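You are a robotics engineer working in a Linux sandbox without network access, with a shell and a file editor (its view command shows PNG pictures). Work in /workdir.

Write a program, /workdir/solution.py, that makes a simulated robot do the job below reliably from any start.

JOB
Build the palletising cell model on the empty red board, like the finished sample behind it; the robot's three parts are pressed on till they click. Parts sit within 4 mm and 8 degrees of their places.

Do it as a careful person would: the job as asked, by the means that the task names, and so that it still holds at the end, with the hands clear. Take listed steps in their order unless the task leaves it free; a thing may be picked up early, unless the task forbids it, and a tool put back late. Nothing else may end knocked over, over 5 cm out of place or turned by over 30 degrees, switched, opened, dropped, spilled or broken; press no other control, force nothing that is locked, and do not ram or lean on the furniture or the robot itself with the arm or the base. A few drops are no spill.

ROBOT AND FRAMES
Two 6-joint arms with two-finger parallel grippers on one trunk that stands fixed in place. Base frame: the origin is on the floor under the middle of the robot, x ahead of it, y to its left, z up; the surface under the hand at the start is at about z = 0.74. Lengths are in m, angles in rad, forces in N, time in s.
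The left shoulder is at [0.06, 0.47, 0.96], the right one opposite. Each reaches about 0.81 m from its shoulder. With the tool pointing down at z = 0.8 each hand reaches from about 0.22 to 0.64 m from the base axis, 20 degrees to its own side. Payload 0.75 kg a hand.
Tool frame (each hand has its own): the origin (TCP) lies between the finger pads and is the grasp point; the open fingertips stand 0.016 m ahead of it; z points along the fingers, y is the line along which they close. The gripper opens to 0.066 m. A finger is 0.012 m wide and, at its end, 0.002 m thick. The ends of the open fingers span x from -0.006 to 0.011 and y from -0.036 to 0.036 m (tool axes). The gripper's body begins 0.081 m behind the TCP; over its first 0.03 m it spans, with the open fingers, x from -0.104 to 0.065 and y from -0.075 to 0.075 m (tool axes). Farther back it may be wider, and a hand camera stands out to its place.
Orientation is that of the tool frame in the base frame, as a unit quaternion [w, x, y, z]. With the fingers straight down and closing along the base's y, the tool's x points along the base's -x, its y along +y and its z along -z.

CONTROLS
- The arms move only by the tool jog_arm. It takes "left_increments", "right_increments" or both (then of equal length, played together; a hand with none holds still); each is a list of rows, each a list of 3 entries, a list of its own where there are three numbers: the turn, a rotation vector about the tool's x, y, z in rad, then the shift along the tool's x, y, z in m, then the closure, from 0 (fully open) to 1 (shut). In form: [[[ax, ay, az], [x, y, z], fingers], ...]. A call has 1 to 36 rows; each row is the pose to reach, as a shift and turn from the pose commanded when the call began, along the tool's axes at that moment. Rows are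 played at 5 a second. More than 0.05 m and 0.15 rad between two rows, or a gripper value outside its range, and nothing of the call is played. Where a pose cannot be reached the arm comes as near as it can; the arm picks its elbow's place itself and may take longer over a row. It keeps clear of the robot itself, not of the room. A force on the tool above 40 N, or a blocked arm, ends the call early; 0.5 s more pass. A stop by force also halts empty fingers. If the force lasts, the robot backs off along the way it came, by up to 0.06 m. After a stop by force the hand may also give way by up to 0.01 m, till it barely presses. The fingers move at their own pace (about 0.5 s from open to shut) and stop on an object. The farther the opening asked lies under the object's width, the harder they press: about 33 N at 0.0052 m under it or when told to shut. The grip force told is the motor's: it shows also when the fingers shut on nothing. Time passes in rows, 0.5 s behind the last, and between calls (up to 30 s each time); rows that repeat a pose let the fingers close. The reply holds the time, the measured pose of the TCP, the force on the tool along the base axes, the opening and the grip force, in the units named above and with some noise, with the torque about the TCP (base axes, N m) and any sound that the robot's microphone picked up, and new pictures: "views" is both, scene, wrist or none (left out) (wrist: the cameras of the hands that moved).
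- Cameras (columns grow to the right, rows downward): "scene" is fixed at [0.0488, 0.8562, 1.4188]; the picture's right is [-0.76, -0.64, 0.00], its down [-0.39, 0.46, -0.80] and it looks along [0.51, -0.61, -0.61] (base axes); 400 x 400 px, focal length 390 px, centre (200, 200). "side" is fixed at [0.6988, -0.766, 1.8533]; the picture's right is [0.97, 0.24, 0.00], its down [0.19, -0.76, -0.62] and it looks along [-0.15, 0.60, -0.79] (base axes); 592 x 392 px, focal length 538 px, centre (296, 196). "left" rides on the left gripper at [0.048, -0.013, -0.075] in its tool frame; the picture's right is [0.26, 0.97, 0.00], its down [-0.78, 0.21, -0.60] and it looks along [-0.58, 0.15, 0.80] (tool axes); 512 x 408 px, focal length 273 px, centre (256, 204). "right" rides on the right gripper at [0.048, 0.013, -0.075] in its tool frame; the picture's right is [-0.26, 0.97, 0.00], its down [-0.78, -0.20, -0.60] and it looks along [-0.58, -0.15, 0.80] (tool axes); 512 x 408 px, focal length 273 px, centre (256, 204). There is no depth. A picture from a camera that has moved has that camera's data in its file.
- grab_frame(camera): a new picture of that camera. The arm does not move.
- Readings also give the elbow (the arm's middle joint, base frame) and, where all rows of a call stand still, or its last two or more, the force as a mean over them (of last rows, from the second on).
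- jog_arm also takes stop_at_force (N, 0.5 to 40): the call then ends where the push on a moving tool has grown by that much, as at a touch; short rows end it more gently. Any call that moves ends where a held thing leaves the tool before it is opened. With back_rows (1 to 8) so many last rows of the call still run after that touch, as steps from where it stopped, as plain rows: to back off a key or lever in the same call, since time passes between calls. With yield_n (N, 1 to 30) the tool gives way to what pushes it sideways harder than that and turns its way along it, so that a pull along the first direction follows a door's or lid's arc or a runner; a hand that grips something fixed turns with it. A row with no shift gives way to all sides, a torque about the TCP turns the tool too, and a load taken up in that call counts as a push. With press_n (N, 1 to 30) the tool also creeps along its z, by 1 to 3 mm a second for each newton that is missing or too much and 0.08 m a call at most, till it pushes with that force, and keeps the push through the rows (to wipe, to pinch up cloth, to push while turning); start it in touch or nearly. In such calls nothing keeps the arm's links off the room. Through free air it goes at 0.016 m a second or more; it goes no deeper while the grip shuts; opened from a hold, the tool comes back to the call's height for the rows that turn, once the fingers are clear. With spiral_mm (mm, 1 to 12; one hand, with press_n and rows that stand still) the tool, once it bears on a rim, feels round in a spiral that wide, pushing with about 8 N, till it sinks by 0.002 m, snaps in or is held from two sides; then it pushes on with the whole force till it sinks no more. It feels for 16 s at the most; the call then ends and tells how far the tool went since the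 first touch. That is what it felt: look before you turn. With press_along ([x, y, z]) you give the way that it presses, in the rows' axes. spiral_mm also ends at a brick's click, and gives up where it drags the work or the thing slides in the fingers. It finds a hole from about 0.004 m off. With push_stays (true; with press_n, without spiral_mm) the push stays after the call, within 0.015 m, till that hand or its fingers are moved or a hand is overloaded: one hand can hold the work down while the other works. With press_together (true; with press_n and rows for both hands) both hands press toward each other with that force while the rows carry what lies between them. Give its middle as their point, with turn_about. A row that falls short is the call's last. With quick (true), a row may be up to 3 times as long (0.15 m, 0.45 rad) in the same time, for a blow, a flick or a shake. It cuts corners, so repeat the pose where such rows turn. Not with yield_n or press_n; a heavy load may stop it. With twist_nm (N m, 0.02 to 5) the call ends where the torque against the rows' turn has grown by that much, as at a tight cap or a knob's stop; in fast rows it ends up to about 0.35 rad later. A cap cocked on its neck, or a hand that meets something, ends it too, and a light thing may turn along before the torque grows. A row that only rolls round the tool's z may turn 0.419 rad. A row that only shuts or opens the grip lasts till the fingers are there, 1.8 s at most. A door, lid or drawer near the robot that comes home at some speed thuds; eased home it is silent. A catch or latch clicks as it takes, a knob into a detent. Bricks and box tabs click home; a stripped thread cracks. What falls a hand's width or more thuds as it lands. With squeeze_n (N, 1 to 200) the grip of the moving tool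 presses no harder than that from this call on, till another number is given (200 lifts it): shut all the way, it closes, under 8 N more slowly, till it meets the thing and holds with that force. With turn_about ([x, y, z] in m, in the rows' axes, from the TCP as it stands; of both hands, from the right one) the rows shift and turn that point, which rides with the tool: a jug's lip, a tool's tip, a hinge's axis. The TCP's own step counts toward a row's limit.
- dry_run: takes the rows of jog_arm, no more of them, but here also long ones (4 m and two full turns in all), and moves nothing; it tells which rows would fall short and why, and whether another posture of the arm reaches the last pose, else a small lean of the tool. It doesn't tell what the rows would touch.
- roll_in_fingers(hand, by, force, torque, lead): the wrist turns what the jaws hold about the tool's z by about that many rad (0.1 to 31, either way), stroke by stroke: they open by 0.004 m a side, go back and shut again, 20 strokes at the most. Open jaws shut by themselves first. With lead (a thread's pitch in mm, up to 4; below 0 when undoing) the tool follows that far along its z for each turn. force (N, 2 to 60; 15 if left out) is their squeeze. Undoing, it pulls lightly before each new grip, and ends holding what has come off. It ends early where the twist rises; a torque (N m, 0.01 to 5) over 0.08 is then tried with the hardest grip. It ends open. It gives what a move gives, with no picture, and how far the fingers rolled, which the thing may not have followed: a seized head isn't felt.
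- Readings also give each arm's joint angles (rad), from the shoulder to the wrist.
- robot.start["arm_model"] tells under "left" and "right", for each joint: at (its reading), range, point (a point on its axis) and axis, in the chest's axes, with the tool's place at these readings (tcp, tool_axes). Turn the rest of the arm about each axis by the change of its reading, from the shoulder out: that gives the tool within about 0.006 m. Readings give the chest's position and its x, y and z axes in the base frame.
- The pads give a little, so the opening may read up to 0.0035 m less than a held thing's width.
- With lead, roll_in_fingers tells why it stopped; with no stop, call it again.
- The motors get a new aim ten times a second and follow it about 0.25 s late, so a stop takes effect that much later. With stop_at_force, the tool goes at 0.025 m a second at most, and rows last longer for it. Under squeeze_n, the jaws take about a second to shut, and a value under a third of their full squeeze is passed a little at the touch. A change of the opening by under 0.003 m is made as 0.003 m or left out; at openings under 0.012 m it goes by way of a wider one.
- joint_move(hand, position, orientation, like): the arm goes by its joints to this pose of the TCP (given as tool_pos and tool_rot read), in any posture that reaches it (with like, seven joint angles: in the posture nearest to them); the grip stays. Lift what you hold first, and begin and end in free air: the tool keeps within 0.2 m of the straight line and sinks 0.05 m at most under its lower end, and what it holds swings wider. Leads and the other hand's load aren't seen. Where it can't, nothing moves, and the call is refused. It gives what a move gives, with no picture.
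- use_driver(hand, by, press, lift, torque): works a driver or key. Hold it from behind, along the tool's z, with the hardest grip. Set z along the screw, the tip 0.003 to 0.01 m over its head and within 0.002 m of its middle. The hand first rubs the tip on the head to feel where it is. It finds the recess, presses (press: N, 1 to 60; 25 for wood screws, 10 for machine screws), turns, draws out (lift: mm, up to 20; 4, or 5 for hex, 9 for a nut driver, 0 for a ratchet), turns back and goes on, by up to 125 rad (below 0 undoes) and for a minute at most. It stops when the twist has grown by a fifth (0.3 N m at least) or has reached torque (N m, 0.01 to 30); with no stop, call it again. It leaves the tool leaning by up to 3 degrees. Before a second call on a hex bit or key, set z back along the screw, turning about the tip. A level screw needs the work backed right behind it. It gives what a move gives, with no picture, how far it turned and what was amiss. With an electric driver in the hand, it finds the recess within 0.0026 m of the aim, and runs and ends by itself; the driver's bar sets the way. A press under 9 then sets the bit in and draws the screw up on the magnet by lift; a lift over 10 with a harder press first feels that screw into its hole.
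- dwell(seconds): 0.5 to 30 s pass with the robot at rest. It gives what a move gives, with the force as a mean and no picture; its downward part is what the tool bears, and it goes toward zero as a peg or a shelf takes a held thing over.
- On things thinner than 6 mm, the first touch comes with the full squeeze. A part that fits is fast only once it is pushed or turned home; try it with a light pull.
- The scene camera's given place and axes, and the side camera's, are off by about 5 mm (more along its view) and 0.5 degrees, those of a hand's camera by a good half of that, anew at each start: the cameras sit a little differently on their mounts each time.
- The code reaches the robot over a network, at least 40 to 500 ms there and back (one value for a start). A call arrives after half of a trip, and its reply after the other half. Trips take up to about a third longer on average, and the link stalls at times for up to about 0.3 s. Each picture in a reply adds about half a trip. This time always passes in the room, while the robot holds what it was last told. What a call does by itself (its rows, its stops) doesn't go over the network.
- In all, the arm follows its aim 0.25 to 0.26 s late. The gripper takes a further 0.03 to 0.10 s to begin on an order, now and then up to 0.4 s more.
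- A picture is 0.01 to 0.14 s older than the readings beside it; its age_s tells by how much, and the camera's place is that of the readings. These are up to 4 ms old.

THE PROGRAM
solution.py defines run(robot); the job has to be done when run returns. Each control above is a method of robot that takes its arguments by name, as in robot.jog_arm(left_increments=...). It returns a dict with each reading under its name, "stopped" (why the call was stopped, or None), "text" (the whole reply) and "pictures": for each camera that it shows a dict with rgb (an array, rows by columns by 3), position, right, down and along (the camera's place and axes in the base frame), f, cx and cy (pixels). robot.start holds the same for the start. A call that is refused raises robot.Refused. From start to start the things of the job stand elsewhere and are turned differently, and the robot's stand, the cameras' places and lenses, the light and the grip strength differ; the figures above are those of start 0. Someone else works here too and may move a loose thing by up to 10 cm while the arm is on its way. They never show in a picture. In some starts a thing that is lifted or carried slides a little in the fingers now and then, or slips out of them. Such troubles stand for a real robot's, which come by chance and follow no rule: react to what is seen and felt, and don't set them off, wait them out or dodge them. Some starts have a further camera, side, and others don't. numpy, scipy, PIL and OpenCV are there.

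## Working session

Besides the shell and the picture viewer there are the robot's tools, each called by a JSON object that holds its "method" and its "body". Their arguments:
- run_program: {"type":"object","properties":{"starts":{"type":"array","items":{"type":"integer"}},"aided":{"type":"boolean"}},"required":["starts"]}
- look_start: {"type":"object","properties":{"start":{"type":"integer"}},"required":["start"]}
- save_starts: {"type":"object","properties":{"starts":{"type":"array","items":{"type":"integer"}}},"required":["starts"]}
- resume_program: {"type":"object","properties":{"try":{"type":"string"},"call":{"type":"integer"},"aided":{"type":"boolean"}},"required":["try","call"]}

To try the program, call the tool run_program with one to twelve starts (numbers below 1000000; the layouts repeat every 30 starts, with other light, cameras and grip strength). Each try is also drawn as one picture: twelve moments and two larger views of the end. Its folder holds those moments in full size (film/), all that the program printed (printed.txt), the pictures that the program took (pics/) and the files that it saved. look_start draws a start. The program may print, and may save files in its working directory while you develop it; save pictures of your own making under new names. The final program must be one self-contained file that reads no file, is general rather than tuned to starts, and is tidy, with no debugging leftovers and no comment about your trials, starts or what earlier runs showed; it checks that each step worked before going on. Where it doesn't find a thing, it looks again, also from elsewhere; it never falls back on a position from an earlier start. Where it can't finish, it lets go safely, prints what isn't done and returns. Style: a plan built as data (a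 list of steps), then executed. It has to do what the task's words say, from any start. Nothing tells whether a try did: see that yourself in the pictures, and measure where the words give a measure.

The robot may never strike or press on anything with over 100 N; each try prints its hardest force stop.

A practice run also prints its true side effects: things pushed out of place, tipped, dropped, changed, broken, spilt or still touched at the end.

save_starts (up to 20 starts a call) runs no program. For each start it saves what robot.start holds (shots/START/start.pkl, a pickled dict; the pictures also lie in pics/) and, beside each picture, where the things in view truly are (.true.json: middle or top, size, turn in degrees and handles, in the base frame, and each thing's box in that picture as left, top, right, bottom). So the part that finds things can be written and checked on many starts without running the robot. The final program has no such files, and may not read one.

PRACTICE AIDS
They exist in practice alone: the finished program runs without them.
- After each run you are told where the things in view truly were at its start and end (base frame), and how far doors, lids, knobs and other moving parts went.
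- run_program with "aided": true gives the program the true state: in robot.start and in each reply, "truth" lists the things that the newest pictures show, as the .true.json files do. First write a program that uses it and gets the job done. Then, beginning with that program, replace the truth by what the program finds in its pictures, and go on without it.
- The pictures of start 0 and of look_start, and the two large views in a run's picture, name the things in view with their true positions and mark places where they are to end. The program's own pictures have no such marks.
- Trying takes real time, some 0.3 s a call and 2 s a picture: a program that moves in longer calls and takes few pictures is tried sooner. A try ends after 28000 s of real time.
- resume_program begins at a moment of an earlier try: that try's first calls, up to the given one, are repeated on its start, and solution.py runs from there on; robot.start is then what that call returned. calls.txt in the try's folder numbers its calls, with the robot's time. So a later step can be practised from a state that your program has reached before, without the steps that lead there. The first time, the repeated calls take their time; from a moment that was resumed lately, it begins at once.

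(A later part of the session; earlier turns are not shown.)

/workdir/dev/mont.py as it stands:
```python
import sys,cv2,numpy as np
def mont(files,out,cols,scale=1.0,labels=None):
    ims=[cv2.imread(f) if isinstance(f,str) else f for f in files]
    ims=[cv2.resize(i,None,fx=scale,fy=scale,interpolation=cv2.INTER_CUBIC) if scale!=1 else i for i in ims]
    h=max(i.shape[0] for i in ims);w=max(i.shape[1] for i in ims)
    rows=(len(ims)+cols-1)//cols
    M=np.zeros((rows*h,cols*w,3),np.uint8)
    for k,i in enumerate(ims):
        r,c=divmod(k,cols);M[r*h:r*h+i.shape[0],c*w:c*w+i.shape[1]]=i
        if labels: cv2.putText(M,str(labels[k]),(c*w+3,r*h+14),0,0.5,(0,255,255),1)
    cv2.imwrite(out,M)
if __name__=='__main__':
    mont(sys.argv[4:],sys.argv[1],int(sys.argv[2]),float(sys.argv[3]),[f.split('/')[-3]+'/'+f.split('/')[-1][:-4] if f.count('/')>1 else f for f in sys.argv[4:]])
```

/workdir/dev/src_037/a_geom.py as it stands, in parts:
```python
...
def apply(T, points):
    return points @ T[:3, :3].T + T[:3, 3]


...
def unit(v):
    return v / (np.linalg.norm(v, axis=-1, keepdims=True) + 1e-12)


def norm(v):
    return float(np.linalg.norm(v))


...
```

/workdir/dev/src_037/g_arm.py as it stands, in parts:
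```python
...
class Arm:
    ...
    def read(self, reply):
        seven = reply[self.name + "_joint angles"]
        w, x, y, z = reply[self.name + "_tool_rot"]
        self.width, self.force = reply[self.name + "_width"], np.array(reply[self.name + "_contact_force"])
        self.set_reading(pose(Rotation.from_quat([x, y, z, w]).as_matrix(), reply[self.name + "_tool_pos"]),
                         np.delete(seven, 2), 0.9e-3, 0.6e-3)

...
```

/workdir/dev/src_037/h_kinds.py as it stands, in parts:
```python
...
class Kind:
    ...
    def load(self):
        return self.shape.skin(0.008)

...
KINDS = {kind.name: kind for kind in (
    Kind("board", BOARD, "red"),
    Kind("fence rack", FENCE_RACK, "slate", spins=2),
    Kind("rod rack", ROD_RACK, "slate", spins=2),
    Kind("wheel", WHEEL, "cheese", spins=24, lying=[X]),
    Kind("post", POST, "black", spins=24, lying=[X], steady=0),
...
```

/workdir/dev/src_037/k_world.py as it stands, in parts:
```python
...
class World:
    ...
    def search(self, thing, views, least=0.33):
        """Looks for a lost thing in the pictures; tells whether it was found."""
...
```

{"method": "run_program", "body": {"starts": [210,211,212,213,214,215,216,217,218,219,220]}}

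```text
start 210: the program ran to its end; ended at 1895 s after 868 calls; force stops 0; side effects: none; picture: runs/038_start210/film.png
truly, at the start (base frame, m): model board middle [0.518, 0.193, 0.755], turned -92.0 degrees; magazine post middle [0.621, 0.57, 0.798], turned -90.0 degrees; model fence middle [0.653, -0.038, 0.789], turned -18.0 degrees; magazine post middle [0.621, 0.522, 0.798], turned -90.0 degrees; model fence middle [0.638, -0.086, 0.789], turned -18.0 degrees; magazine post middle [0.62, 0.474, 0.798], turned -90.0 degrees; model fence middle [0.622, -0.133, 0.789], turned -18.0 degrees; model beacon middle [0.62, 0.426, 0.798], turned -90.0 degrees; model pallet middle [0.465, -0.066, 0.748], turned -111.0 degrees; model cabinet middle [0.35, 0.21, 0.783], turned 55.0 degrees; model wheel middle [0.463, 0.459, 0.752], turned 120.0 degrees; model wheel middle [0.786, 0.57, 0.752], turned -126.0 degrees; model wheel middle [0.679, 0.277, 0.752], turned 33.0 degrees; model wheel middle [0.508, 0.62, 0.752], turned -105.0 degrees; model wheel middle [0.378, 0.523, 0.752], turned 44.0 degrees; robot base middle [0.36, -0.242, 0.763], turned 24.0 degrees
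truly, at the end (base frame, m): model board middle [0.518, 0.193, 0.755], turned -92.0 degrees; magazine post middle [0.464, 0.333, 0.806], turned -47.0 degrees; model fence middle [0.535, 0.038, 0.797], turned -2.0 degrees; magazine post middle [0.504, 0.309, 0.806], turned -14.0 degrees; model fence middle [0.608, 0.133, 0.797], turned 88.0 degrees; magazine post middle [0.462, 0.287, 0.806], turned -93.0 degrees; model fence middle [0.611, 0.23, 0.797], turned 88.0 degrees; model beacon middle [0.603, 0.052, 0.806], turned 132.0 degrees; model pallet middle [0.48, 0.097, 0.764], turned -92.0 degrees; model cabinet middle [0.594, 0.319, 0.799], turned -92.0 degrees; model wheel middle [0.476, 0.309, 0.806], turned 104.0 degrees; model wheel middle [0.455, 0.098, 0.784], turned -152.0 degrees; model wheel middle [0.477, 0.31, 0.782], turned -161.0 degrees; model wheel middle [0.476, 0.31, 0.83], turned -140.0 degrees; model wheel middle [0.504, 0.096, 0.784], turned -124.0 degrees; robot base middle [0.483, 0.206, 0.78], turned -92.0 degrees
base: the base does not lie as it seemed to
The model is built.

start 211: the program ran to its end; ended at 2140 s after 887 calls; force stops 0; side effects: none; picture: runs/038_start211/film.png
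truly, at the start (base frame, m): model board middle [0.469, 0.01, 0.755], turned -89.0 degrees; magazine post middle [0.583, 0.397, 0.798], turned -93.0 degrees; model fence middle [0.61, -0.227, 0.789], turned -23.0 degrees; magazine post middle [0.58, 0.349, 0.798], turned -93.0 degrees; model fence middle [0.59, -0.273, 0.789], turned -23.0 degrees; magazine post middle [0.578, 0.302, 0.798], turned -93.0 degrees; model fence middle [0.571, -0.319, 0.789], turned -23.0 degrees; model beacon middle [0.575, 0.254, 0.798], turned -93.0 degrees; model pallet middle [0.415, -0.288, 0.748], turned -100.0 degrees; model cabinet middle [0.438, 0.286, 0.783], turned 165.0 degrees; model wheel middle [0.487, 0.358, 0.752], turned 147.0 degrees; model wheel middle [0.337, 0.304, 0.752], turned -97.0 degrees; model wheel middle [0.712, 0.37, 0.752], turned 139.0 degrees; model wheel middle [0.302, 0.08, 0.752], turned 15.0 degrees; model wheel middle [0.368, 0.442, 0.752], turned 100.0 degrees; robot base middle [0.287, -0.253, 0.763], turned 136.0 degrees
truly, at the end (base frame, m): model board middle [0.469, 0.01, 0.755], turned -89.0 degrees; magazine post middle [0.449, 0.124, 0.806], turned -120.0 degrees; model fence middle [0.563, -0.046, 0.797], turned 91.0 degrees; magazine post middle [0.408, 0.147, 0.806], turned -120.0 degrees; model fence middle [0.561, 0.052, 0.797], turned 91.0 degrees; magazine post middle [0.409, 0.1, 0.806], turned 166.0 degrees; model fence middle [0.495, -0.144, 0.797], turned 1.0 degrees; model beacon middle [0.562, -0.126, 0.806], turned 151.0 degrees; model pallet middle [0.436, -0.089, 0.764], turned 91.0 degrees; model cabinet middle [0.538, 0.139, 0.799], turned -89.0 degrees; model wheel middle [0.46, -0.087, 0.784], turned -81.0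 degrees; model wheel middle [0.423, 0.124, 0.83], turned 23.0 degrees; model wheel middle [0.411, -0.089, 0.784], turned 97.0 degrees; model wheel middle [0.421, 0.124, 0.782], turned 34.0 degrees; model wheel middle [0.422, 0.124, 0.806], turned 57.0 degrees; robot base middle [0.434, 0.021, 0.78], turned -89.0 degrees
The model is built.

start 212: the program ran to its end; ended at 1847 s after 825 calls; force stops 0; side effects: none; picture: runs/038_start212/film.png
truly, at the start (base frame, m): model board middle [0.509, 0.029, 0.755], turned -93.0 degrees; magazine post middle [0.533, 0.482, 0.798], turned -84.0 degrees; model fence middle [0.612, -0.196, 0.789], turned -1.0 degrees; magazine post middle [0.538, 0.434, 0.798], turned -84.0 degrees; model fence middle [0.61, -0.246, 0.789], turned -1.0 degrees; magazine post middle [0.543, 0.386, 0.798], turned -84.0 degrees; model fence middle [0.609, -0.296, 0.789], turned -1.0 degrees; model beacon middle [0.548, 0.338, 0.798], turned -84.0 degrees; model pallet middle [0.492, -0.218, 0.748], turned -98.0 degrees; model cabinet middle [0.329, 0.087, 0.783], turned -140.0 degrees; model wheel middle [0.57, 0.252, 0.752], turned 81.0 degrees; model wheel middle [0.493, 0.266, 0.752], turned -61.0 degrees; model wheel middle [0.674, 0.441, 0.752], turned -141.0 degrees; model wheel middle [0.342, 0.18, 0.752], turned -132.0 degrees; model wheel middle [0.369, 0.252, 0.752], turned 65.0 degrees; robot base middle [0.428, -0.309, 0.763], turned 16.0 degrees
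truly, at the end (base frame, m): model board middle [0.509, 0.03, 0.755], turned -93.0 degrees; magazine post middle [0.458, 0.171, 0.806], turned -124.0 degrees; model fence middle [0.603, 0.064, 0.797], turned 87.0 degrees; magazine post middle [0.456, 0.124, 0.806], turned -124.0 degrees; model fence middle [0.598, -0.034, 0.797], turned 87.0 degrees; magazine post middle [0.497, 0.146, 0.806], turned -65.0 degrees; model fence middle [0.522, -0.125, 0.797], turned -3.0 degrees; model beacon middle [0.591, -0.113, 0.806], turned -19.0 degrees; model pallet middle [0.469, -0.066, 0.764], turned 87.0 degrees; model cabinet middle [0.588, 0.153, 0.799], turned -93.0 degrees; model wheel middle [0.47, 0.147, 0.782], turned 61.0 degrees; model wheel middle [0.47, 0.146, 0.806], turned -120.0 degrees; model wheel middle [0.444, -0.066, 0.784], turned -123.0 degrees; model wheel middle [0.493, -0.068, 0.784], turned -79.0 degrees; model wheel middle [0.47, 0.147, 0.83], turned 53.0 degrees; robot base middle [0.475, 0.043, 0.78], turned -93.0 degrees
The model is built.

start 213: the program ran to its end; ended at 2025 s after 909 calls; force stops 0; side effects: none; picture: runs/038_start213/film.png
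truly, at the start (base frame, m): model board middle [0.531, 0.019, 0.755], turned -85.0 degrees; magazine post middle [0.601, 0.408, 0.798], turned -89.0 degrees; model fence middle [0.623, -0.272, 0.789], turned 5.0 degrees; magazine post middle [0.602, 0.36, 0.798], turned -89.0 degrees; model fence middle [0.627, -0.322, 0.789], turned 5.0 degrees; magazine post middle [0.603, 0.312, 0.798], turned -89.0 degrees; model fence middle [0.631, -0.372, 0.789], turned 5.0 degrees; model beacon middle [0.604, 0.264, 0.798], turned -89.0 degrees; model pallet middle [0.49, -0.257, 0.748], turned -103.0 degrees; model cabinet middle [0.686, 0.284, 0.783], turned -158.0 degrees; model wheel middle [0.519, 0.447, 0.752], turned 93.0 degrees; model wheel middle [0.336, 0.285, 0.752], turned 5.0 degrees; model wheel middle [0.522, 0.358, 0.752], turned 113.0 degrees; model wheel middle [0.343, 0.449, 0.752], turned 175.0 degrees; model wheel middle [0.347, 0.137, 0.752], turned 77.0 degrees; robot base middle [0.343, -0.263, 0.763], turned -32.0 degrees
truly, at the end (base frame, m): model board middle [0.532, 0.019, 0.755], turned -85.0 degrees; magazine post middle [0.503, 0.131, 0.806], turned -86.0 degrees; model fence middle [0.619, 0.067, 0.797], turned 95.0 degrees; magazine post middle [0.46, 0.151, 0.806], turned -115.0 degrees; model fence middle [0.628, -0.03, 0.797], turned 95.0 degrees; magazine post middle [0.465, 0.104, 0.806], turned -176.0 degrees; model fence middle [0.568, -0.133, 0.797], turned 6.0 degrees; model beacon middle [0.634, -0.11, 0.806], turned -131.0 degrees; model pallet middle [0.506, -0.082, 0.764], turned -85.0 degrees; model cabinet middle [0.591, 0.153, 0.799], turned -85.0 degrees; model wheel middle [0.477, 0.129, 0.806], turned 40.0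 degrees; model wheel middle [0.482, -0.084, 0.784], turned 169.0 degrees; model wheel middle [0.529, -0.08, 0.784], turned -36.0 degrees; model wheel middle [0.476, 0.129, 0.83], turned 165.0 degrees; model wheel middle [0.477, 0.128, 0.782], turned 78.0 degrees; robot base middle [0.496, 0.027, 0.78], turned -85.0 degrees
cabinet: the cabinet does not lie as it seemed to
upper arm: the upper arm does not lie as it seemed to
The model is built.

start 214: the program ran to its end; ended at 1903 s after 841 calls; force stops 0; side effects: none; picture: runs/038_start214/film.png
truly, at the start (base frame, m): model board middle [0.444, 0.076, 0.755], turned -15.0 degrees; magazine post middle [0.565, 0.437, 0.798], turned -90.0 degrees; model fence middle [0.601, -0.205, 0.789], turned -12.0 degrees; magazine post middle [0.565, 0.389, 0.798], turned -90.0 degrees; model fence middle [0.59, -0.254, 0.789], turned -12.0 degrees; magazine post middle [0.565, 0.341, 0.798], turned -90.0 degrees; model fence middle [0.58, -0.303, 0.789], turned -12.0 degrees; model beacon middle [0.565, 0.293, 0.798], turned -90.0 degrees; model pallet middle [0.447, -0.155, 0.748], turned 74.0 degrees; model cabinet middle [0.46, 0.33, 0.783], turned 54.0 degrees; model wheel middle [0.471, 0.434, 0.752], turned 167.0 degrees; model wheel middle [0.654, 0.396, 0.752], turned 51.0 degrees; model wheel middle [0.347, 0.414, 0.752], turned -101.0 degrees; model wheel middle [0.357, 0.527, 0.752], turned -137.0 degrees; model wheel middle [0.368, 0.296, 0.752], turned 113.0 degrees; robot base middle [0.565, -0.429, 0.763], turned -162.0 degrees
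truly, at the end (base frame, m): model board middle [0.444, 0.076, 0.755], turned -15.0 degrees; magazine post middle [0.328, 0.087, 0.806], turned -140.0 degrees; model fence middle [0.428, 0.175, 0.797], turned -15.0 degrees; magazine post middle [0.295, 0.054, 0.806], turned -135.0 degrees; model fence middle [0.523, 0.15, 0.797], turned 165.0 degrees; magazine post middle [0.341, 0.042, 0.806], turned -103.0 degrees; model fence middle [0.598, 0.058, 0.797], turned 75.0 degrees; model beacon middle [0.6, 0.128, 0.806], turned 30.0 degrees; model pallet middle [0.53, 0.017, 0.764], turned 166.0 degrees; model cabinet middle [0.338, 0.178, 0.799], turned -15.0 degrees; model wheel middle [0.535, 0.04, 0.784], turned -96.0 degrees; model wheel middle [0.524, -0.007, 0.784], turned 19.0 degrees; model wheel middle [0.321, 0.062, 0.83], turned -160.0 degrees; model wheel middle [0.321, 0.061, 0.806], turned 154.0 degrees; model wheel middle [0.32, 0.061, 0.782], turned 176.0 degrees; robot base middle [0.423, 0.045, 0.78], turned -15.0 degrees
cabinet: the cabinet does not lie as it seemed to
The model is built.

start 215: the program ran to its end; ended at 2153 s after 984 calls; force stops 0; side effects: none; picture: runs/038_start215/film.png
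truly, at the start (base frame, m): model board middle [0.503, -0.003, 0.755], turned -93.0 degrees; magazine post middle [0.588, 0.399, 0.798], turned -103.0 degrees; model fence middle [0.628, -0.237, 0.789], turned 7.0 degrees; magazine post middle [0.578, 0.352, 0.798], turned -103.0 degrees; model fence middle [0.634, -0.287, 0.789], turned 7.0 degrees; magazine post middle [0.567, 0.305, 0.798], turned -103.0 degrees; model fence middle [0.639, -0.337, 0.789], turned 7.0 degrees; model beacon middle [0.557, 0.258, 0.798], turned -103.0 degrees; model pallet middle [0.483, -0.228, 0.748], turned -92.0 degrees; model cabinet middle [0.722, 0.347, 0.783], turned 83.0 degrees; model wheel middle [0.336, 0.14, 0.752], turned 154.0 degrees; model wheel middle [0.347, 0.36, 0.752], turned -163.0 degrees; model wheel middle [0.338, 0.27, 0.752], turned -7.0 degrees; model wheel middle [0.732, 0.429, 0.752], turned 48.0 degrees; model wheel middle [0.663, 0.211, 0.752], turned 177.0 degrees; robot base middle [0.714, -0.414, 0.763], turned 107.0 degrees
truly, at the end (base frame, m): model board middle [0.503, -0.003, 0.755], turned -93.0 degrees; magazine post middle [0.45, 0.091, 0.806], turned -49.0 degrees; model fence middle [0.592, -0.067, 0.797], turned 87.0 degrees; magazine post middle [0.492, 0.112, 0.806], turned -94.0 degrees; model fence middle [0.598, 0.031, 0.797], turned 87.0 degrees; magazine post middle [0.453, 0.138, 0.806], turned -139.0 degrees; model fence middle [0.516, -0.158, 0.797], turned -4.0 degrees; model beacon middle [0.585, -0.146, 0.806], turned -152.0 degrees; model pallet middle [0.463, -0.099, 0.764], turned 87.0 degrees; model cabinet middle [0.583, 0.12, 0.799], turned -93.0 degrees; model wheel middle [0.467, 0.113, 0.806], turned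 179.0 degrees; model wheel middle [0.465, 0.114, 0.83], turned 146.0 degrees; model wheel middle [0.466, 0.114, 0.782], turned -17.0 degrees; model wheel middle [0.487, -0.101, 0.784], turned 13.0 degrees; model wheel middle [0.439, -0.098, 0.784], turned 126.0 degrees; robot base middle [0.469, 0.011, 0.78], turned -93.0 degrees
fence 1: there is no room to take the fence that way
The model is built.

start 216: the program ran to its end; ended at 2069 s after 938 calls; force stops 1, the hardest at 40 N; side effects: none; picture: runs/038_start216/film.png
truly, at the start (base frame, m): model board middle [0.491, -0.022, 0.755], turned -93.0 degrees; magazine post middle [0.607, 0.333, 0.798], turned -123.0 degrees; model fence middle [0.613, -0.25, 0.789], turned 11.0 degrees; magazine post middle [0.581, 0.293, 0.798], turned -123.0 degrees; model fence middle [0.622, -0.299, 0.789], turned 11.0 degrees; magazine post middle [0.555, 0.253, 0.798], turned -123.0 degrees; model fence middle [0.632, -0.348, 0.789], turned 11.0 degrees; model beacon middle [0.529, 0.212, 0.798], turned -123.0 degrees; model pallet middle [0.437, -0.248, 0.748], turned -98.0 degrees; model cabinet middle [0.663, -0.096, 0.783], turned 164.0 degrees; model wheel middle [0.636, 0.403, 0.752], turned 88.0 degrees; model wheel middle [0.419, 0.382, 0.752], turned -86.0 degrees; model wheel middle [0.559, 0.409, 0.752], turned -120.0 degrees; model wheel middle [0.356, 0.238, 0.752], turned -120.0 degrees; model wheel middle [0.697, 0.324, 0.752], turned -153.0 degrees; robot base middle [0.436, -0.355, 0.763], turned 135.0 degrees
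truly, at the end (base frame, m): model board middle [0.491, -0.022, 0.755], turned -93.0 degrees; magazine post middle [0.438, 0.119, 0.806], turned -152.0 degrees; model fence middle [0.58, -0.084, 0.797], turned 87.0 degrees; magazine post middle [0.478, 0.093, 0.806], turned 87.0 degrees; model fence middle [0.585, 0.013, 0.797], turned 87.0 degrees; magazine post middle [0.436, 0.072, 0.806], turned -139.0 degrees; model fence middle [0.506, -0.177, 0.797], turned -3.0 degrees; model beacon middle [0.574, -0.165, 0.806], turned 102.0 degrees; model pallet middle [0.451, -0.119, 0.764], turned -92.0 degrees; model cabinet middle [0.569, 0.102, 0.799], turned -93.0 degrees; model wheel middle [0.475, -0.12, 0.784], turned 156.0 degrees; model wheel middle [0.452, 0.093, 0.782], turned -121.0 degrees; model wheel middle [0.451, 0.093, 0.806], turned -158.0 degrees; model wheel middle [0.452, 0.093, 0.83], turned -125.0 degrees; model wheel middle [0.426, -0.117, 0.784], turned -164.0 degrees; robot base middle [0.456, -0.009, 0.78], turned -93.0 degrees
The model is built.

start 217: the program ran to its end; ended at 2485 s after 999 calls; force stops 0; side effects: none; picture: runs/038_start217/film.png
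truly, at the start (base frame, m): model board middle [0.472, -0.049, 0.755], turned -86.0 degrees; magazine post middle [0.552, 0.331, 0.798], turned -89.0 degrees; model fence middle [0.539, -0.307, 0.789], turned -2.0 degrees; magazine post middle [0.553, 0.283, 0.798], turned -89.0 degrees; model fence middle [0.537, -0.357, 0.789], turned -2.0 degrees; magazine post middle [0.554, 0.235, 0.798], turned -89.0 degrees; model fence middle [0.536, -0.407, 0.789], turned -2.0 degrees; model beacon middle [0.554, 0.187, 0.798], turned -89.0 degrees; model pallet middle [0.319, -0.315, 0.748], turned -102.0 degrees; model cabinet middle [0.634, 0.2, 0.783], turned 164.0 degrees; model wheel middle [0.472, 0.2, 0.752], turned 113.0 degrees; model wheel middle [0.434, 0.285, 0.752], turned -6.0 degrees; model wheel middle [0.456, 0.362, 0.752], turned -178.0 degrees; model wheel middle [0.444, 0.459, 0.752], turned 64.0 degrees; model wheel middle [0.332, 0.262, 0.752], turned 129.0 degrees; robot base middle [0.329, -0.496, 0.763], turned 168.0 degrees
truly, at the end (base frame, m): model board middle [0.472, -0.049, 0.755], turned -86.0 degrees; magazine post middle [0.446, 0.064, 0.806], turned 94.0 degrees; model fence middle [0.568, -0.1, 0.797], turned 94.0 degrees; magazine post middle [0.407, 0.038, 0.806], turned 169.0 degrees; model fence middle [0.505, -0.201, 0.797], turned 4.0 degrees; magazine post middle [0.403, 0.085, 0.806], turned -117.0 degrees; model fence middle [0.561, -0.002, 0.797], turned -86.0 degrees; model beacon middle [0.572, -0.18, 0.806], turned -134.0 degrees; model pallet middle [0.444, -0.15, 0.764], turned -86.0 degrees; model cabinet middle [0.534, 0.084, 0.799], turned -86.0 degrees; model wheel middle [0.42, -0.151, 0.784], turned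 135.0 degrees; model wheel middle [0.418, 0.061, 0.806], turned -1.0 degrees; model wheel middle [0.419, 0.063, 0.83], turned 122.0 degrees; model wheel middle [0.42, 0.062, 0.782], turned 18.0 degrees; model wheel middle [0.468, -0.147, 0.784], turned 7.0 degrees; robot base middle [0.436, -0.039, 0.78], turned -86.0 degrees
pallet wheel 1: the wheel does not lie as it seemed to
forearm: the arm did not get there
cabinet: it does not sit right any more
The model is built.

start 218: the program ran to its end; ended at 1899 s after 856 calls; force stops 0; side effects: none; picture: runs/038_start218/film.png
truly, at the start (base frame, m): model board middle [0.436, 0.075, 0.755], turned -88.0 degrees; magazine post middle [0.574, 0.457, 0.798], turned -89.0 degrees; model fence middle [0.599, -0.216, 0.789], turned 20.0 degrees; magazine post middle [0.575, 0.409, 0.798], turned -89.0 degrees; model fence middle [0.617, -0.263, 0.789], turned 20.0 degrees; magazine post middle [0.576, 0.361, 0.798], turned -89.0 degrees; model fence middle [0.634, -0.31, 0.789], turned 20.0 degrees; model beacon middle [0.577, 0.313, 0.798], turned -89.0 degrees; model pallet middle [0.473, -0.243, 0.748], turned -118.0 degrees; model cabinet middle [0.439, 0.332, 0.783], turned 72.0 degrees; model wheel middle [0.316, 0.382, 0.752], turned 101.0 degrees; model wheel middle [0.703, 0.328, 0.752], turned 157.0 degrees; model wheel middle [0.315, 0.302, 0.752], turned -92.0 degrees; model wheel middle [0.615, 0.149, 0.752], turned 86.0 degrees; model wheel middle [0.339, 0.469, 0.752], turned 118.0 degrees; robot base middle [0.543, -0.451, 0.763], turned 27.0 degrees
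truly, at the end (base frame, m): model board middle [0.436, 0.075, 0.755], turned -88.0 degrees; magazine post middle [0.415, 0.189, 0.806], turned -134.0 degrees; model fence middle [0.529, 0.019, 0.797], turned 92.0 degrees; magazine post middle [0.374, 0.212, 0.806], turned -119.0 degrees; model fence middle [0.462, -0.078, 0.797], turned 1.0 degrees; magazine post middle [0.375, 0.165, 0.806], turned -179.0 degrees; model fence middle [0.527, 0.117, 0.797], turned 92.0 degrees; model beacon middle [0.53, -0.06, 0.806], turned 136.0 degrees; model pallet middle [0.403, -0.024, 0.764], turned 92.0 degrees; model cabinet middle [0.505, 0.205, 0.799], turned -88.0 degrees; model wheel middle [0.428, -0.024, 0.784], turned -122.0 degrees; model wheel middle [0.379, -0.023, 0.784], turned -151.0 degrees; model wheel middle [0.388, 0.189, 0.806], turned -104.0 degrees; model wheel middle [0.387, 0.189, 0.782], turned -119.0 degrees; model wheel middle [0.388, 0.189, 0.83], turned 78.0 degrees; robot base middle [0.401, 0.086, 0.78], turned -88.0 degrees
cabinet: the cabinet does not lie as it seemed to
upper arm: the arm did not get there
The model is built.

start 219: the program ran to its end; ended at 2414 s after 1020 calls; force stops 0; side effects: none; picture: runs/038_start219/film.png
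truly, at the start (base frame, m): model board middle [0.472, 0.155, 0.755], turned -89.0 degrees; magazine post middle [0.58, 0.511, 0.798], turned -68.0 degrees; model fence middle [0.602, -0.087, 0.789], turned 4.0 degrees; magazine post middle [0.597, 0.467, 0.798], turned -68.0 degrees; model fence middle [0.605, -0.137, 0.789], turned 4.0 degrees; magazine post middle [0.615, 0.422, 0.798], turned -68.0 degrees; model fence middle [0.608, -0.187, 0.789], turned 4.0 degrees; model beacon middle [0.632, 0.377, 0.798], turned -68.0 degrees; model pallet middle [0.47, -0.101, 0.748], turned -71.0 degrees; model cabinet middle [0.389, 0.653, 0.783], turned 124.0 degrees; model wheel middle [0.391, 0.436, 0.752], turned 169.0 degrees; model wheel middle [0.513, 0.64, 0.752], turned -92.0 degrees; model wheel middle [0.308, 0.407, 0.752], turned -9.0 degrees; model wheel middle [0.478, 0.41, 0.752], turned -135.0 degrees; model wheel middle [0.419, 0.507, 0.752], turned -33.0 degrees; robot base middle [0.501, -0.192, 0.763], turned 83.0 degrees
truly, at the end (base frame, m): model board middle [0.472, 0.155, 0.755], turned -89.0 degrees; magazine post middle [0.411, 0.246, 0.806], turned 167.0 degrees; model fence middle [0.563, 0.197, 0.797], turned 91.0 degrees; magazine post middle [0.452, 0.27, 0.806], turned -178.0 degrees; model fence middle [0.565, 0.1, 0.797], turned 91.0 degrees; magazine post middle [0.411, 0.293, 0.806], turned -120.0 degrees; model fence middle [0.497, 0.002, 0.797], turned 1.0 degrees; model beacon middle [0.565, 0.019, 0.806], turned -164.0 degrees; model pallet middle [0.439, 0.056, 0.764], turned 91.0 degrees; model cabinet middle [0.541, 0.285, 0.799], turned -89.0 degrees; model wheel middle [0.427, 0.268, 0.806], turned 149.0 degrees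; model wheel middle [0.426, 0.27, 0.83], turned -138.0 degrees; model wheel middle [0.463, 0.059, 0.784], turned 85.0 degrees; model wheel middle [0.416, 0.056, 0.784], turned -159.0 degrees; model wheel middle [0.425, 0.27, 0.782], turned -79.0 degrees; robot base middle [0.437, 0.167, 0.78], turned -89.0 degrees
pallet: the pallet does not go in
pallet: the pallet does not go in
The model is built.

start 220: the program ran to its end; ended at 1902 s after 805 calls; force stops 0; side effects: none; picture: runs/038_start220/film.png
truly, at the start (base frame, m): model board middle [0.49, 0.112, 0.755], turned -88.0 degrees; magazine post middle [0.572, 0.51, 0.798], turned -99.0 degrees; model fence middle [0.674, -0.148, 0.789], turned -15.0 degrees; magazine post middle [0.565, 0.463, 0.798], turned -99.0 degrees; model fence middle [0.661, -0.196, 0.789], turned -15.0 degrees; magazine post middle [0.557, 0.415, 0.798], turned -99.0 degrees; model fence middle [0.649, -0.245, 0.789], turned -15.0 degrees; model beacon middle [0.549, 0.368, 0.798], turned -99.0 degrees; model pallet middle [0.451, -0.146, 0.748], turned -115.0 degrees; model cabinet middle [0.437, 0.403, 0.783], turned -102.0 degrees; model wheel middle [0.321, 0.303, 0.752], turned 69.0 degrees; model wheel middle [0.338, 0.436, 0.752], turned 82.0 degrees; model wheel middle [0.666, 0.27, 0.752], turned 153.0 degrees; model wheel middle [0.326, 0.199, 0.752], turned -36.0 degrees; model wheel middle [0.658, 0.396, 0.752], turned 13.0 degrees; robot base middle [0.452, -0.263, 0.763], turned 113.0 degrees
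truly, at the end (base frame, m): model board middle [0.49, 0.112, 0.755], turned -88.0 degrees; magazine post middle [0.429, 0.201, 0.806], turned -73.0 degrees; model fence middle [0.516, -0.042, 0.797], turned 2.0 degrees; magazine post middle [0.469, 0.226, 0.806], turned -132.0 degrees; model fence middle [0.583, 0.056, 0.797], turned 91.0 degrees; magazine post middle [0.427, 0.249, 0.806], turned -133.0 degrees; model fence middle [0.58, 0.154, 0.797], turned 92.0 degrees; model beacon middle [0.583, -0.024, 0.806], turned -45.0 degrees; model pallet middle [0.457, 0.013, 0.764], turned 92.0 degrees; model cabinet middle [0.558, 0.242, 0.799], turned -88.0 degrees; model wheel middle [0.442, 0.225, 0.83], turned 71.0 degrees; model wheel middle [0.434, 0.012, 0.784], turned 159.0 degrees; model wheel middle [0.441, 0.225, 0.782], turned -51.0 degrees; model wheel middle [0.441, 0.225, 0.806], turned -12.0 degrees; model wheel middle [0.481, 0.014, 0.784], turned -3.0 degrees; robot base middle [0.454, 0.123, 0.78], turned -88.0 degrees
upper arm: the upper arm does not lie as it seemed to
The model is built.
```

```bash
cd /workdir; grep -n "cabinet" runs/038_start217/log.txt | grep -v " True 0\.[0-9/.]* n" | cut -c1-150 | head -50; grep -n -B3 "stop" runs/038_start216/log.txt | cut -c1-200 | head
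```

```text
12:[24 56s c24 w137] way v2 cabinet edge [ -7.1 -15.3  -6.1] col [-15.5 -30.8 -11.3]
13:[24 56s c25 w139] way v3 cabinet edge [  0.6 -16.9  -2.1] col [-43.1 -52.4  -7.3]
14:[24 56s c25 w140] way v5 cabinet edge [0.8 2.5 2.5] col [6.7 5.2 1.9]
15:[24 56s c25 w140] search cabinet True [0.85] cabinet@[655.2 189.7 782.9] 8
23:[24 56s c31 w177] < ordered ['magazine wheel 1', 'magazine wheel 2', 'magazine wheel 3', 'post 1', 'post 3', 'post 2', 'pallet', 'pallet wheel 1', 
79:[87 207s c46 w298] way v22 cabinet edge [ -0.   -0.1 -11.7] col [  3.   18.8 -50.2]
94:[100 238s c49 w327]  v26 l cabinet False 0.26 n81 [0. 0. 0. 0. 0. 0.] [   -5.6 -1029.7 -1017.4]
97:[100 238s c50 w328]  v26 l cabinet False 0.26 n81 [0. 0. 0. 0. 0. 0.] [   -5.6 -1029.7 -1017.4]
108:[123 279s c52 w361] v29 l cabinet False 0.29 n70 [0. 0. 0. 0. 0. 0.] [   -5.6 -1029.7 -1017.4]
120:[131 300s c58 w383]  way v31 cabinet edge [-0.8 -8.1 -0.7] col [-17.8  -5.3  11.5]
124:[135 307s c59 w389]  way v32 cabinet edge [-1.6 -6.8 -0.4] col [-60.1  -8.5  20.8]
130:[141 320s c61 w406]  way v33 cabinet edge [-16.3 -34.5  -5. ] col [-85.9 -82.3  20.5]
167:[176 410s c73 w486]  way v42 cabinet edge [-20.2 -30.2  -0.9] col [-64.1 -79.3 -14.8]
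175:[184 425s c75 w500]  way v44 cabinet edge [ 0.  -0.8 -0.8] col [0.  7.6 7.6]
212:[226 526s c83 w586]  way v53 cabinet edge [  0.  -13.4 -13.4] col [  0. -21. -21.]
217:[230 533s c84 w591]  way v54 cabinet edge [ 0.  -1.7 -1.7] col [  0.  -12.9 -12.9]
223:[237 547s c86 w602]  way v55 cabinet edge [-0.  0.  0.] col [0.  4.4 4.4]
231:[243 560s c88 w617]  way v57 cabinet edge [-0.   0.2  0.2] col [0. 5. 5.]
242:[255 587s c91 w648]  way v60 cabinet edge [ 0.  -1.8 -5.5] col [ 0.  11.5 -2.5]
251:[264 603s c95 w675]  way v62 cabinet edge [ 0.  -0.3 -0.3] col [0.  3.3 3.3]
463:[496 1150s c148 w1108]  way v106 cabinet edge [ -1.7 -15.9 -14.1] col [ -1.7 -43.9 -39. ]
468:[499 1157s c149 w1114]  way v107 cabinet edge [-0.  -6.6 -6.6] col [ 0.  -6.8 -6.8]
512:[556 1302s c163 w1242] < next_pick ('cabinet', 'cabinet@[656.  190.2 783.1]', np.float64(0.7), 'Put')
513:[556 1302s c163 w1242] holds cabinet False [  0.   -0.1  70.  102.8 113.9 -15.6]
516:[556 1302s c163 w1242] > pick cabinet@[656.  190.2 783.1] left pad[ 0.  0. 45.] z[ 0.3  0.  -0.9] w32 c0.5
519:[561 1318s c164 w1253]  way v118 cabinet edge [ 0.  -5.3 -5.3] col [  0.  -58.5 -58.5]
523:[564 1323s c165 w1257]  way v119 cabinet edge [  0.  -20.8 -20.8] col [   0.  -131.5 -131.5]
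529:[572 1339s c166 w1269]  way v120 cabinet edge [ -0.  -28.6 -28.6] col [   0.  -162.3 -162.3]
531:[572 1339s c166 w1269] > put cabinet@[655.4 190.  816.3]
534:[576 1354s c167 w1282]  way v121 cabinet edge [ -0.  -45.5 -45.5] col [   0.  -145.3 -145.3]
539:[579 1359s c168 w1288]  way v122 cabinet edge [ -0.  -46.6 -46.6] col [   0.  -150.5 -150.5]
543:[581 1368s c172 w1299]  v123 r cabinet False 0.40/0.41 n211 [0. 0. 0. 0. 0. 0.] [  -46.3 -1296.5 -1213.3]
544:[584 1379s c172 w1309]  lower cabinet sunk 8.7/10 doubt 0.39 from [ 0.4  0.4 14.2] to [-0.2 -0.   1.3] turn [0.2 0.3 0.3] tilt 20
545:[584 1379s c172 w1309]  > ease cabinet@[553.3  76.6 800.1]
548:[587 1382s c173 w1313]  v124 r cabinet False 0.31/0.31 n170 [0. 0. 0. 0. 0. 0.] [  -46.3 -1296.5 -1213.3]
550:[588 1382s c174 w1317]  way v125 cabinet edge [ -0.  -50.3 -50.3] col [   0.  -175.5 -175.5]
552:[588 1382s c174 w1318]  holds cabinet True [-0.3 -0.4 -0.1  0.6 -0.6  0.5]
804:[883 2146s c254 w2009]  way v178 cabinet edge [77.1 70.2 19.3] col [163.5 102.8 -66.1]
820:[885 2157s c255 w2017]  holds cabinet False [  0.3   0.1 179.9   0.2   0.2  -0. ]
829:[888 2165s c263 w2030]   trace cabinet [180] q 0.80 share 0.90 n 83 [552.8  79.2 801. ] [0.01, -0.03, 1.0]
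832:[890 2179s c275 w2049]   trace cabinet [180, 181] q 0.91 share 0.94 n 126 [553.9  76.7 799.6] [-0.0, -0.0, 1.0]
833:[890 2179s c275 w2049]   way v181 cabinet edge [-218.4 -236.5   -3.1] col [-534.3 -536.2  -32.1]
834:[890 2179s c276 w2049]   way v180 cabinet edge [-45.8 -28.4  -1. ] col [-58.2 -83.7 -25.5]
837:[890 2179s c276 w2050] < next_pick ('cabinet', 'cabinet@[554.   76.8 799.3]', np.float64(2.7), 'Put')
838:[890 2179s c276 w2050] > inspect cabinet@[554.   76.8 799.3]
841:[893 2198s c277 w2059]  way v182 cabinet edge [-234.6 -254.4   -3.1] col [-670.4 -664.8  -18.6]
844:[897 2211s c278 w2067]  way v183 cabinet edge [  0.  -18.1 -18.1] col [  0.  -17.2 -17.2]
848:[901 2225s c280 w2077]  way v184 cabinet edge [49.7 35.4  5.7] col [ 92.4  37.5 -73.8]
851:[905 2235s c282 w2083]  way v185 cabinet edge [-132.1 -138.4 -286.7] col [  87.5   86.4 -376.2]
854:[905 2235s c282 w2083] < next_pick ('cabinet', 'cabinet@[554.3  76.8 798.9]', np.float64(2.7), 'Put')
415-[444 906s c127 w965]   push [  0.1   0.3 -22. ] read [ 8.7  9.8 19.2] moved [ 0.   0.   0.1 -0.3  0.2 -0.2]
416-[445 907s c127 w967]   push [  2.8   3.4 -27. ] read [-9.1 -9.4 19.6] moved [ 0.1  0.  -0.1  0.  -0.1  0. ]
417-[446 908s c127 w969]   push [  0.6   1.2 -31. ] read [ -9.2 -11.3  24.2] moved [-0.2  0.   0.1 -0.   0.2 -0. ]
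418:[447 910s c127 w971]   TEXT jog_arm ['heard: snap', 'stopped in row 4 (right hand): the force on the tool passed its limit at 40 N (the readings are from after the stop); the commanded pose is now
```

```bash
cd /workdir && grep -n "pallet" runs/038_start219/log.txt | grep "lower\|holds\|> pick\|> put\|! \|ease" | cut -c1-170 | head -42
```

```text
240:[262 578s c92 w673] holds pallet False [   0.     0.1 -161.7   31.5 -158.1  -15.9]
243:[262 578s c92 w673] > pick pallet@[ 483.5 -102.9  747.9] right pad[ 0. 38. 15.] z[-0.  -0.3 -0.9] w56 c1.4
252:[276 610s c93 w697] > put pallet@[488.3 -99.5 784.3]
264:[296 657s c95 w753]  lower pallet sunk -0.1/5 doubt 0.78 from [-0.6 -0.5  7.4] to [1.2 0.4 5.1] turn [-0.   0.2  0.1] tilt 20
270:[306 681s c98 w783]  lower pallet sunk -0.6/5 doubt 0.67 from [ 0.5 -0.3  8.6] to [1.9 0.5 5.6] turn [ 0.  0. -0.] tilt 20
277:[320 714s c100 w822]  lower pallet sunk 0.2/5 doubt 0.54 from [-0.5 -0.2  9.5] to [0.7 0.3 4.8] turn [-0.   0.1  0. ] tilt 19
287:[332 752s c104 w868]  lower pallet sunk -3.3/5 doubt 0.59 from [ 0.6 -0.2  9. ] to [1.5 0.5 8.3] turn [ 0.  0. -0.] tilt 19
293:[343 776s c106 w896]  lower pallet sunk -0.4/5 doubt 0.55 from [-0.2  0.2 10.9] to [1.7 0.2 5.4] turn [ 0.2 -0.   0. ] tilt 20
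300:[357 811s c109 w932]  lower pallet sunk 0.7/5 doubt 0.82 from [-0.3 -0.8  9.9] to [2.1 0.8 4.3] turn [-0.2  0.   0.2] tilt 20
301:[358 813s c109 w934] ! put Trouble('the pallet does not go in')
303:[359 815s c109 w936] > put pallet@[457.   55.7 802.4]
311:[374 848s c112 w971]  lower pallet sunk -2.0/5 doubt 0.59 from [-0.1  0.1  9.7] to [2.6 2.6 7. ] turn [ 0.1 -0.  -0.2] tilt 20
323:[389 878s c115 w1004]  lower pallet sunk 0.4/5 doubt 0.55 from [0.  0.6 9. ] to [1.8 0.3 4.6] turn [-0.1 -0.   0. ] tilt 19
331:[403 907s c116 w1036]  lower pallet sunk -2.3/5 doubt 0.78 from [1.  0.8 9.2] to [0.1 1.4 7.3] turn [ 0.1 -0.3  0.2] tilt 19
339:[419 947s c119 w1078]  lower pallet sunk -0.7/5 doubt 0.71 from [ 0.4  0.6 12.1] to [2.3 0.  5.7] turn [ 0.1 -0.1 -0.1] tilt 19
346:[433 981s c122 w1116]  lower pallet sunk -1.7/5 doubt 0.67 from [-0.   0.  10.4] to [2.1 1.  6.7] turn [ 0.  -0.  -0.1] tilt 19
356:[451 1019s c125 w1158]  lower pallet sunk -0.2/5 doubt 0.83 from [ 0.3  1.1 10. ] to [1.2 0.4 5.2] turn [ 0.3 -0.   0. ] tilt 19
357:[452 1021s c125 w1160] ! put Trouble('the pallet does not go in')
361:[454 1025s c125 w1164] > put pallet@[455.1  53.6 809.5]
367:[471 1070s c127 w1202]  lower pallet sunk -1.2/0 doubt 2.45 from [-0.5 -0.1  4.2] to [ 0.4 -0.1  1.2] turn [-0.   0.1  0.3] tilt 18
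368:[471 1070s c127 w1202]  > ease pallet@[330.3  44.9 749.2]
373:[476 1079s c127 w1208] > pick pallet@[330.4  45.  749.4] left pad[ 0.  0. 12.] z[ 0.  0. -1.] w56 c0.0
383:[489 1112s c129 w1230] > put pallet@[331.   47.1 791.5]
390:[499 1138s c131 w1258]  lower pallet sunk 3.2/5 doubt 0.34 from [0.2 0.1 9.7] to [-0.4  0.2  1.8] turn [-0.  -0.1  0.1] tilt 0
391:[499 1138s c131 w1258]  > ease pallet@[456.   56.  765.6]
396:[503 1142s c135 w1269]  holds pallet True [-0.9 -1.  -0.4 -0.7 -0.2 -0.4]
```

```bash
cd /workdir && sed -n '800,900p' runs/038_start217/log.txt | grep "cabinet" | cut -c1-160 | tail -32; python - <<'E'
import cv2,numpy as np
r='/workdir/runs/038_start217/'
ims=[cv2.imread(r+f'v{n:03d}.jpg') for n in (33,42,178,181,184,185)]
ims=[cv2.resize(i,(512,408)) if i is not None else np.zeros((408,512,3),np.uint8) for i in ims]
cv2.imwrite('/workdir/view/a.png',np.vstack([np.hstack(ims[:3]),np.hstack(ims[3:])]))
E
sed -n 29,34p src/d_models.py
```

```text
[893 2198s c277 w2059]  v182 l cabinet True 0.93 n124 [-0.  -0.  -0.1  0.   0.  -0.1] [-498.8 -529.3  -17.2]
[897 2211s c278 w2067]  way v183 cabinet edge [  0.  -18.1 -18.1] col [  0.  -17.2 -17.2]
[897 2211s c278 w2067]  v183 l cabinet True 0.89 n150 [-0.1  0.1 -0.   0.2 -0.2 -0.5] [-498.8 -547.5  -35.3]
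[901 2225s c280 w2077]  way v184 cabinet edge [49.7 35.4  5.7] col [ 92.4  37.5 -73.8]
[901 2225s c280 w2077]  v184 l cabinet True 0.65/0.69 n206 [ 0.1  0.   0.   0.  -0.  -0.1] [-449.1 -512.   -29.6]
[905 2235s c282 w2083]  way v185 cabinet edge [-132.1 -138.4 -286.7] col [  87.5   86.4 -376.2]
[905 2235s c282 w2083]  v185 l cabinet True 0.96 n265 [ 0.   0.  -0.1  0.   0.1  0.1] [-581.2 -650.4 -316.3]
[905 2235s c282 w2083] < next_pick ('cabinet', 'cabinet@[554.3  76.8 798.9]', np.float64(2.7), 'Put')
[905 2235s c282 w2083] holds cabinet False [ -0.1  -0.1 179.8   0.3   0.3   0.1]
[905 2235s c282 w2083] > pick cabinet@[554.3  76.8 798.9] left pad[ 0.  0. 72.] z[-0.3  0.  -0.9] w32 c0.2
[909 2246s c283 w2090]  way v186 cabinet edge [-0.  -3.1 -3.1] col [  0.  -36.8 -36.8]
[909 2246s c283 w2090]  v186 l cabinet True 0.97 n112 [ 0.1 -0.  -0.  -0.1 -0.1 -0.2] [-581.2 -653.5 -319.4]
[912 2251s c284 w2094]  way v187 cabinet edge [ -0.  -17.3 -17.3] col [   0.  -111.9 -111.9]
[912 2251s c284 w2094]  v187 l cabinet True 0.90 n161 [-0.1  0.1  0.  -0.1 -0.1 -0.1] [-581.2 -670.8 -336.7]
[919 2265s c285 w2107]  way v188 cabinet edge [ -0.  -18.2 -18.2] col [  0. -64. -64.]
[919 2265s c285 w2107]  v188 l cabinet True 0.90 n161 [-1.   0.2  0.2 -0.4 -1.4 -0.2] [-581.2 -689.  -354.9]
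[919 2265s c286 w2108] > put cabinet@[551.6  78.8 844.8]
[923 2279s c287 w2119]  way v189 cabinet edge [  0.  -23.7 -23.7] col [  0.  -70.6 -70.6]
[923 2279s c287 w2119]  v189 l cabinet True 0.93 n168 [-0.4  0.  -0.   0.  -0.5 -0.1] [-581.2 -712.7 -378.6]
[926 2284s c288 w2124]  way v190 cabinet edge [  0.  -23.9 -23.9] col [  0.  -72.9 -72.9]
[926 2284s c288 w2124]  v190 l cabinet True 0.93 n166 [-0.3 -0.2 -0.   0.3 -0.4  0. ] [-581.2 -736.6 -402.5]
[934 2300s c288 w2136]  lower cabinet sunk -1.7/0 doubt 1.80 from [-0.8  0.4  5. ] to [-0.2 -0.2  1.7] turn [0.2 0.2 0.1] tilt 19
[934 2300s c288 w2136]  > ease cabinet@[329.8  44.7 784.7]
[940 2311s c288 w2142] < next_pick ('cabinet', 'cabinet@[330.   44.8 784.7]', np.float64(0.4), 'Put')
[940 2311s c288 w2142] > pick cabinet@[330.   44.8 784.7] left pad[ 0.  0. 45.] z[ 0.3  0.  -0.9] w32 c0.2
[944 2322s c289 w2151]  way v191 cabinet edge [ 0.  -5.1 -5.1] col [  0. -56. -56.]
[944 2322s c289 w2151]  v191 l cabinet True 0.95/0.95 n128 [ 0.1 -0.3  0.2  1.4  1.3 -0.8] [-581.2 -741.7 -407.7]
[947 2328s c290 w2155]  way v192 cabinet edge [  0.  -15.4 -15.4] col [  0.  -85.1 -85.1]
[947 2328s c290 w2155]  v192 l cabinet True 0.90 n236 [-0.   0.8 -0.1 -0.8  0.5 -0.2] [-581.2 -757.1 -423. ]
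[955 2344s c291 w2166]  way v193 cabinet edge [ -0. -21. -21.] col [  0. -78. -78.]
[955 2344s c291 w2166]  v193 l cabinet True 0.90 n228 [-0.2  0.3  0.1 -0.3 -0.2  0.2] [-581.2 -778.2 -444.1]
[955 2344s c291 w2166] > put cabinet@[330.5  46.3 832.8]
FENCE = painted("yellow", [chamfered(oblong(78, 8.9), 0, 15.9, 1.1, 0), prism(oblong(78, 8.9), 72.1, 82),
                           box(-39, -32.2, -4.45, 4.45, 15.9, 72.1), box(32.2, 39, -4.45, 4.45, 15.9, 72.1)])
CABINET = (painted("grey", [chamfered(oblong(50, 32), 0, 86, 1.3, 0.7)])
           + painted("red", [door_mark(ring(5.7, 16), 11.1, 71.85)])
           + painted("black", [door_mark(oblong(2.95, 15.5), -17.1, 54.2)]
                     + [door_mark(oblong(26, 2), 3.65, 41.4 - 4.19 * i) for i in range(6)]))
```

View /workdir/view/a.png

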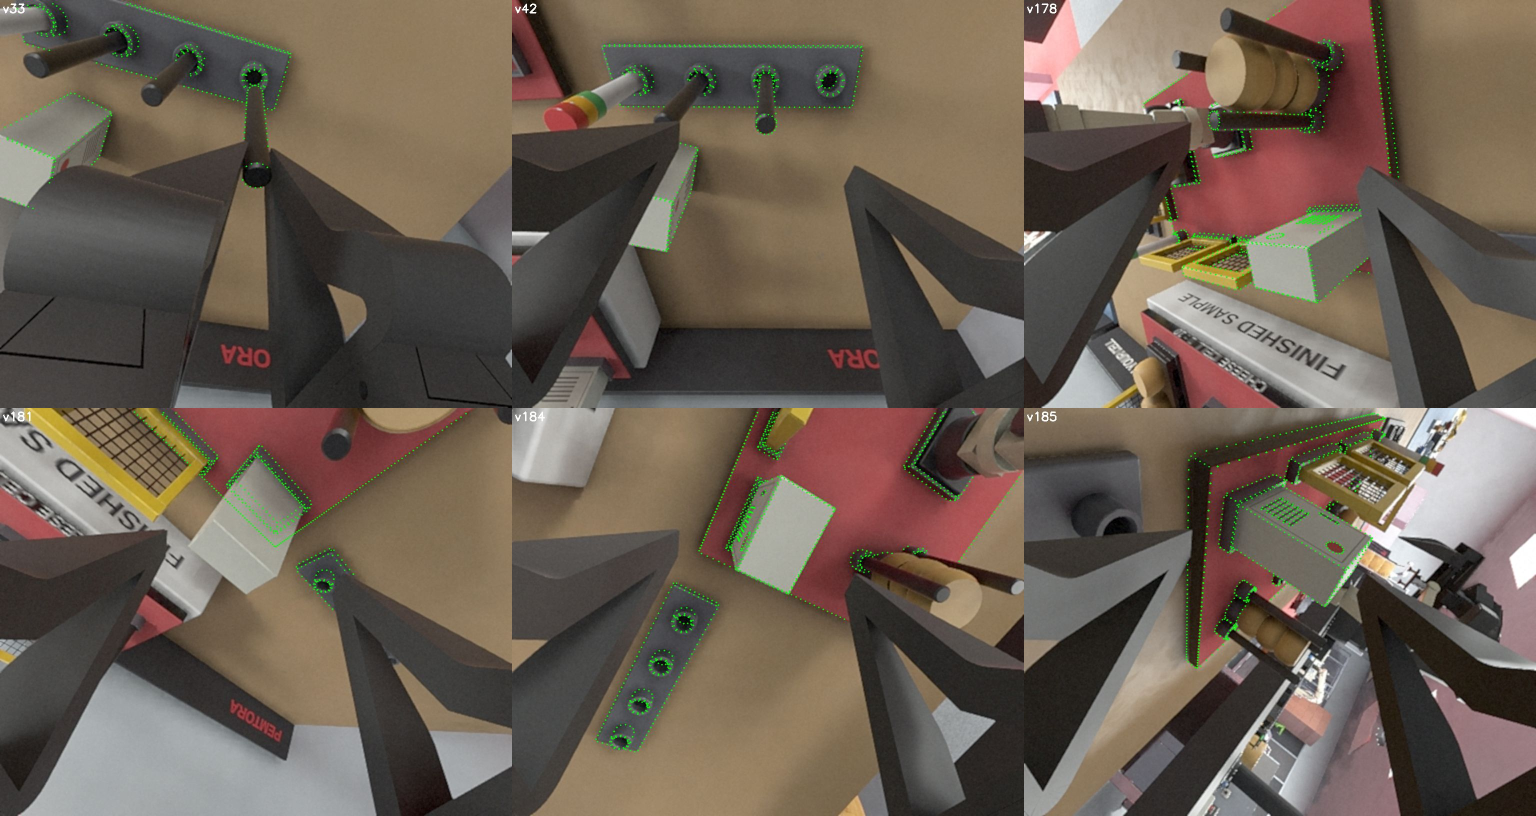

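```bash
cd /workdir && export OMP_NUM_THREADS=1 && cat > dev/t_way.py <<'E'
# evidence for the cabinet's door by viewing angle; the door's true side is taken from the strongest view of each resting spell
exec(open('/workdir/dev/core.py').read())
import re
rows=[]
for d in sorted(glob.glob('/workdir/runs/03[23678]_*')):
    try:L=open(d+'/log.txt').read().split('\n')
    except:continue
    spells=[]
    for l in L:
        m=re.search(r'way v(\d+) cabinet edge \[\s*(\S+?)[\s\]]',l)
        if not m:continue
        v=pickle.load(open(f'{d}/v{int(m[1]):03d}.pkl','rb'));t=next(t for t in v['things'] if t[0]=='cabinet')
        if not t[2] or t[3] or abs(t[1][2,2])<.9:continue
        T=t[1];mid=apply(T,KINDS['cabinet'].shape.middle);s=v['camera'][:3,3]-mid;f=-T[:3,1]@unit(s)
        # door-visible score: positive = the face turned to the camera has the door
        e=-float(m[2])*np.sign(f);side=-T[:3,1]*np.sign(f)
        if not spells or norm(spells[-1][0]-mid)>.006:spells.append((mid,[]))
        spells[-1][1].append((abs(f),norm(s),e,side,int(m[1])))
    for _,S in spells:
        b=max(S,key=lambda x:abs(x[2])*(x[0]>.45))
        if b[0]<.45 or abs(b[2])<45:continue
        door=b[3]*np.sign(b[2])
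        for f,dist,e,side,n in S:
            if n!=b[4]:rows.append((f,dist,e,side@door>0))
R=np.array(rows,float)
for lo,hi in ((0,.15),(.15,.25),(.25,.35),(.35,.45),(.45,.6),(.6,1)):
    for vis in (1,0):
        e=R[(R[:,0]>=lo)&(R[:,0]<hi)&(R[:,3]==vis),2]
        if len(e):print(lo,hi,'door' if vis else 'back',len(e),np.round(np.quantile(e,[0,.1,.5,.9,1])))
E
python dev/t_way.py
```

```text
0 0.15 door 85 [-18.   0.   0.   5.  34.]
0 0.15 back 65 [-72.  -1.   0.   0.  20.]
0.15 0.25 door 17 [-69. -34.   1.  11.  20.]
0.15 0.25 back 25 [-100.  -93.  -46.    0.   10.]
0.25 0.35 door 25 [-57. -17.   0.  10.  64.]
0.25 0.35 back 15 [-142. -110.  -50.  -14.    0.]
0.35 0.45 door 36 [-46. -11.  -0.  22.  38.]
0.35 0.45 back 20 [-91. -86. -59.   0.   0.]
0.45 0.6 door 30 [-10.  -3.  32. 137. 171.]
0.45 0.6 back 22 [-177. -165.  -75.  -11.    0.]
0.6 1 door 64 [ -8.   3.  66. 191. 217.]
0.6 1 back 49 [-234. -196.  -74.   -3.    0.]
```

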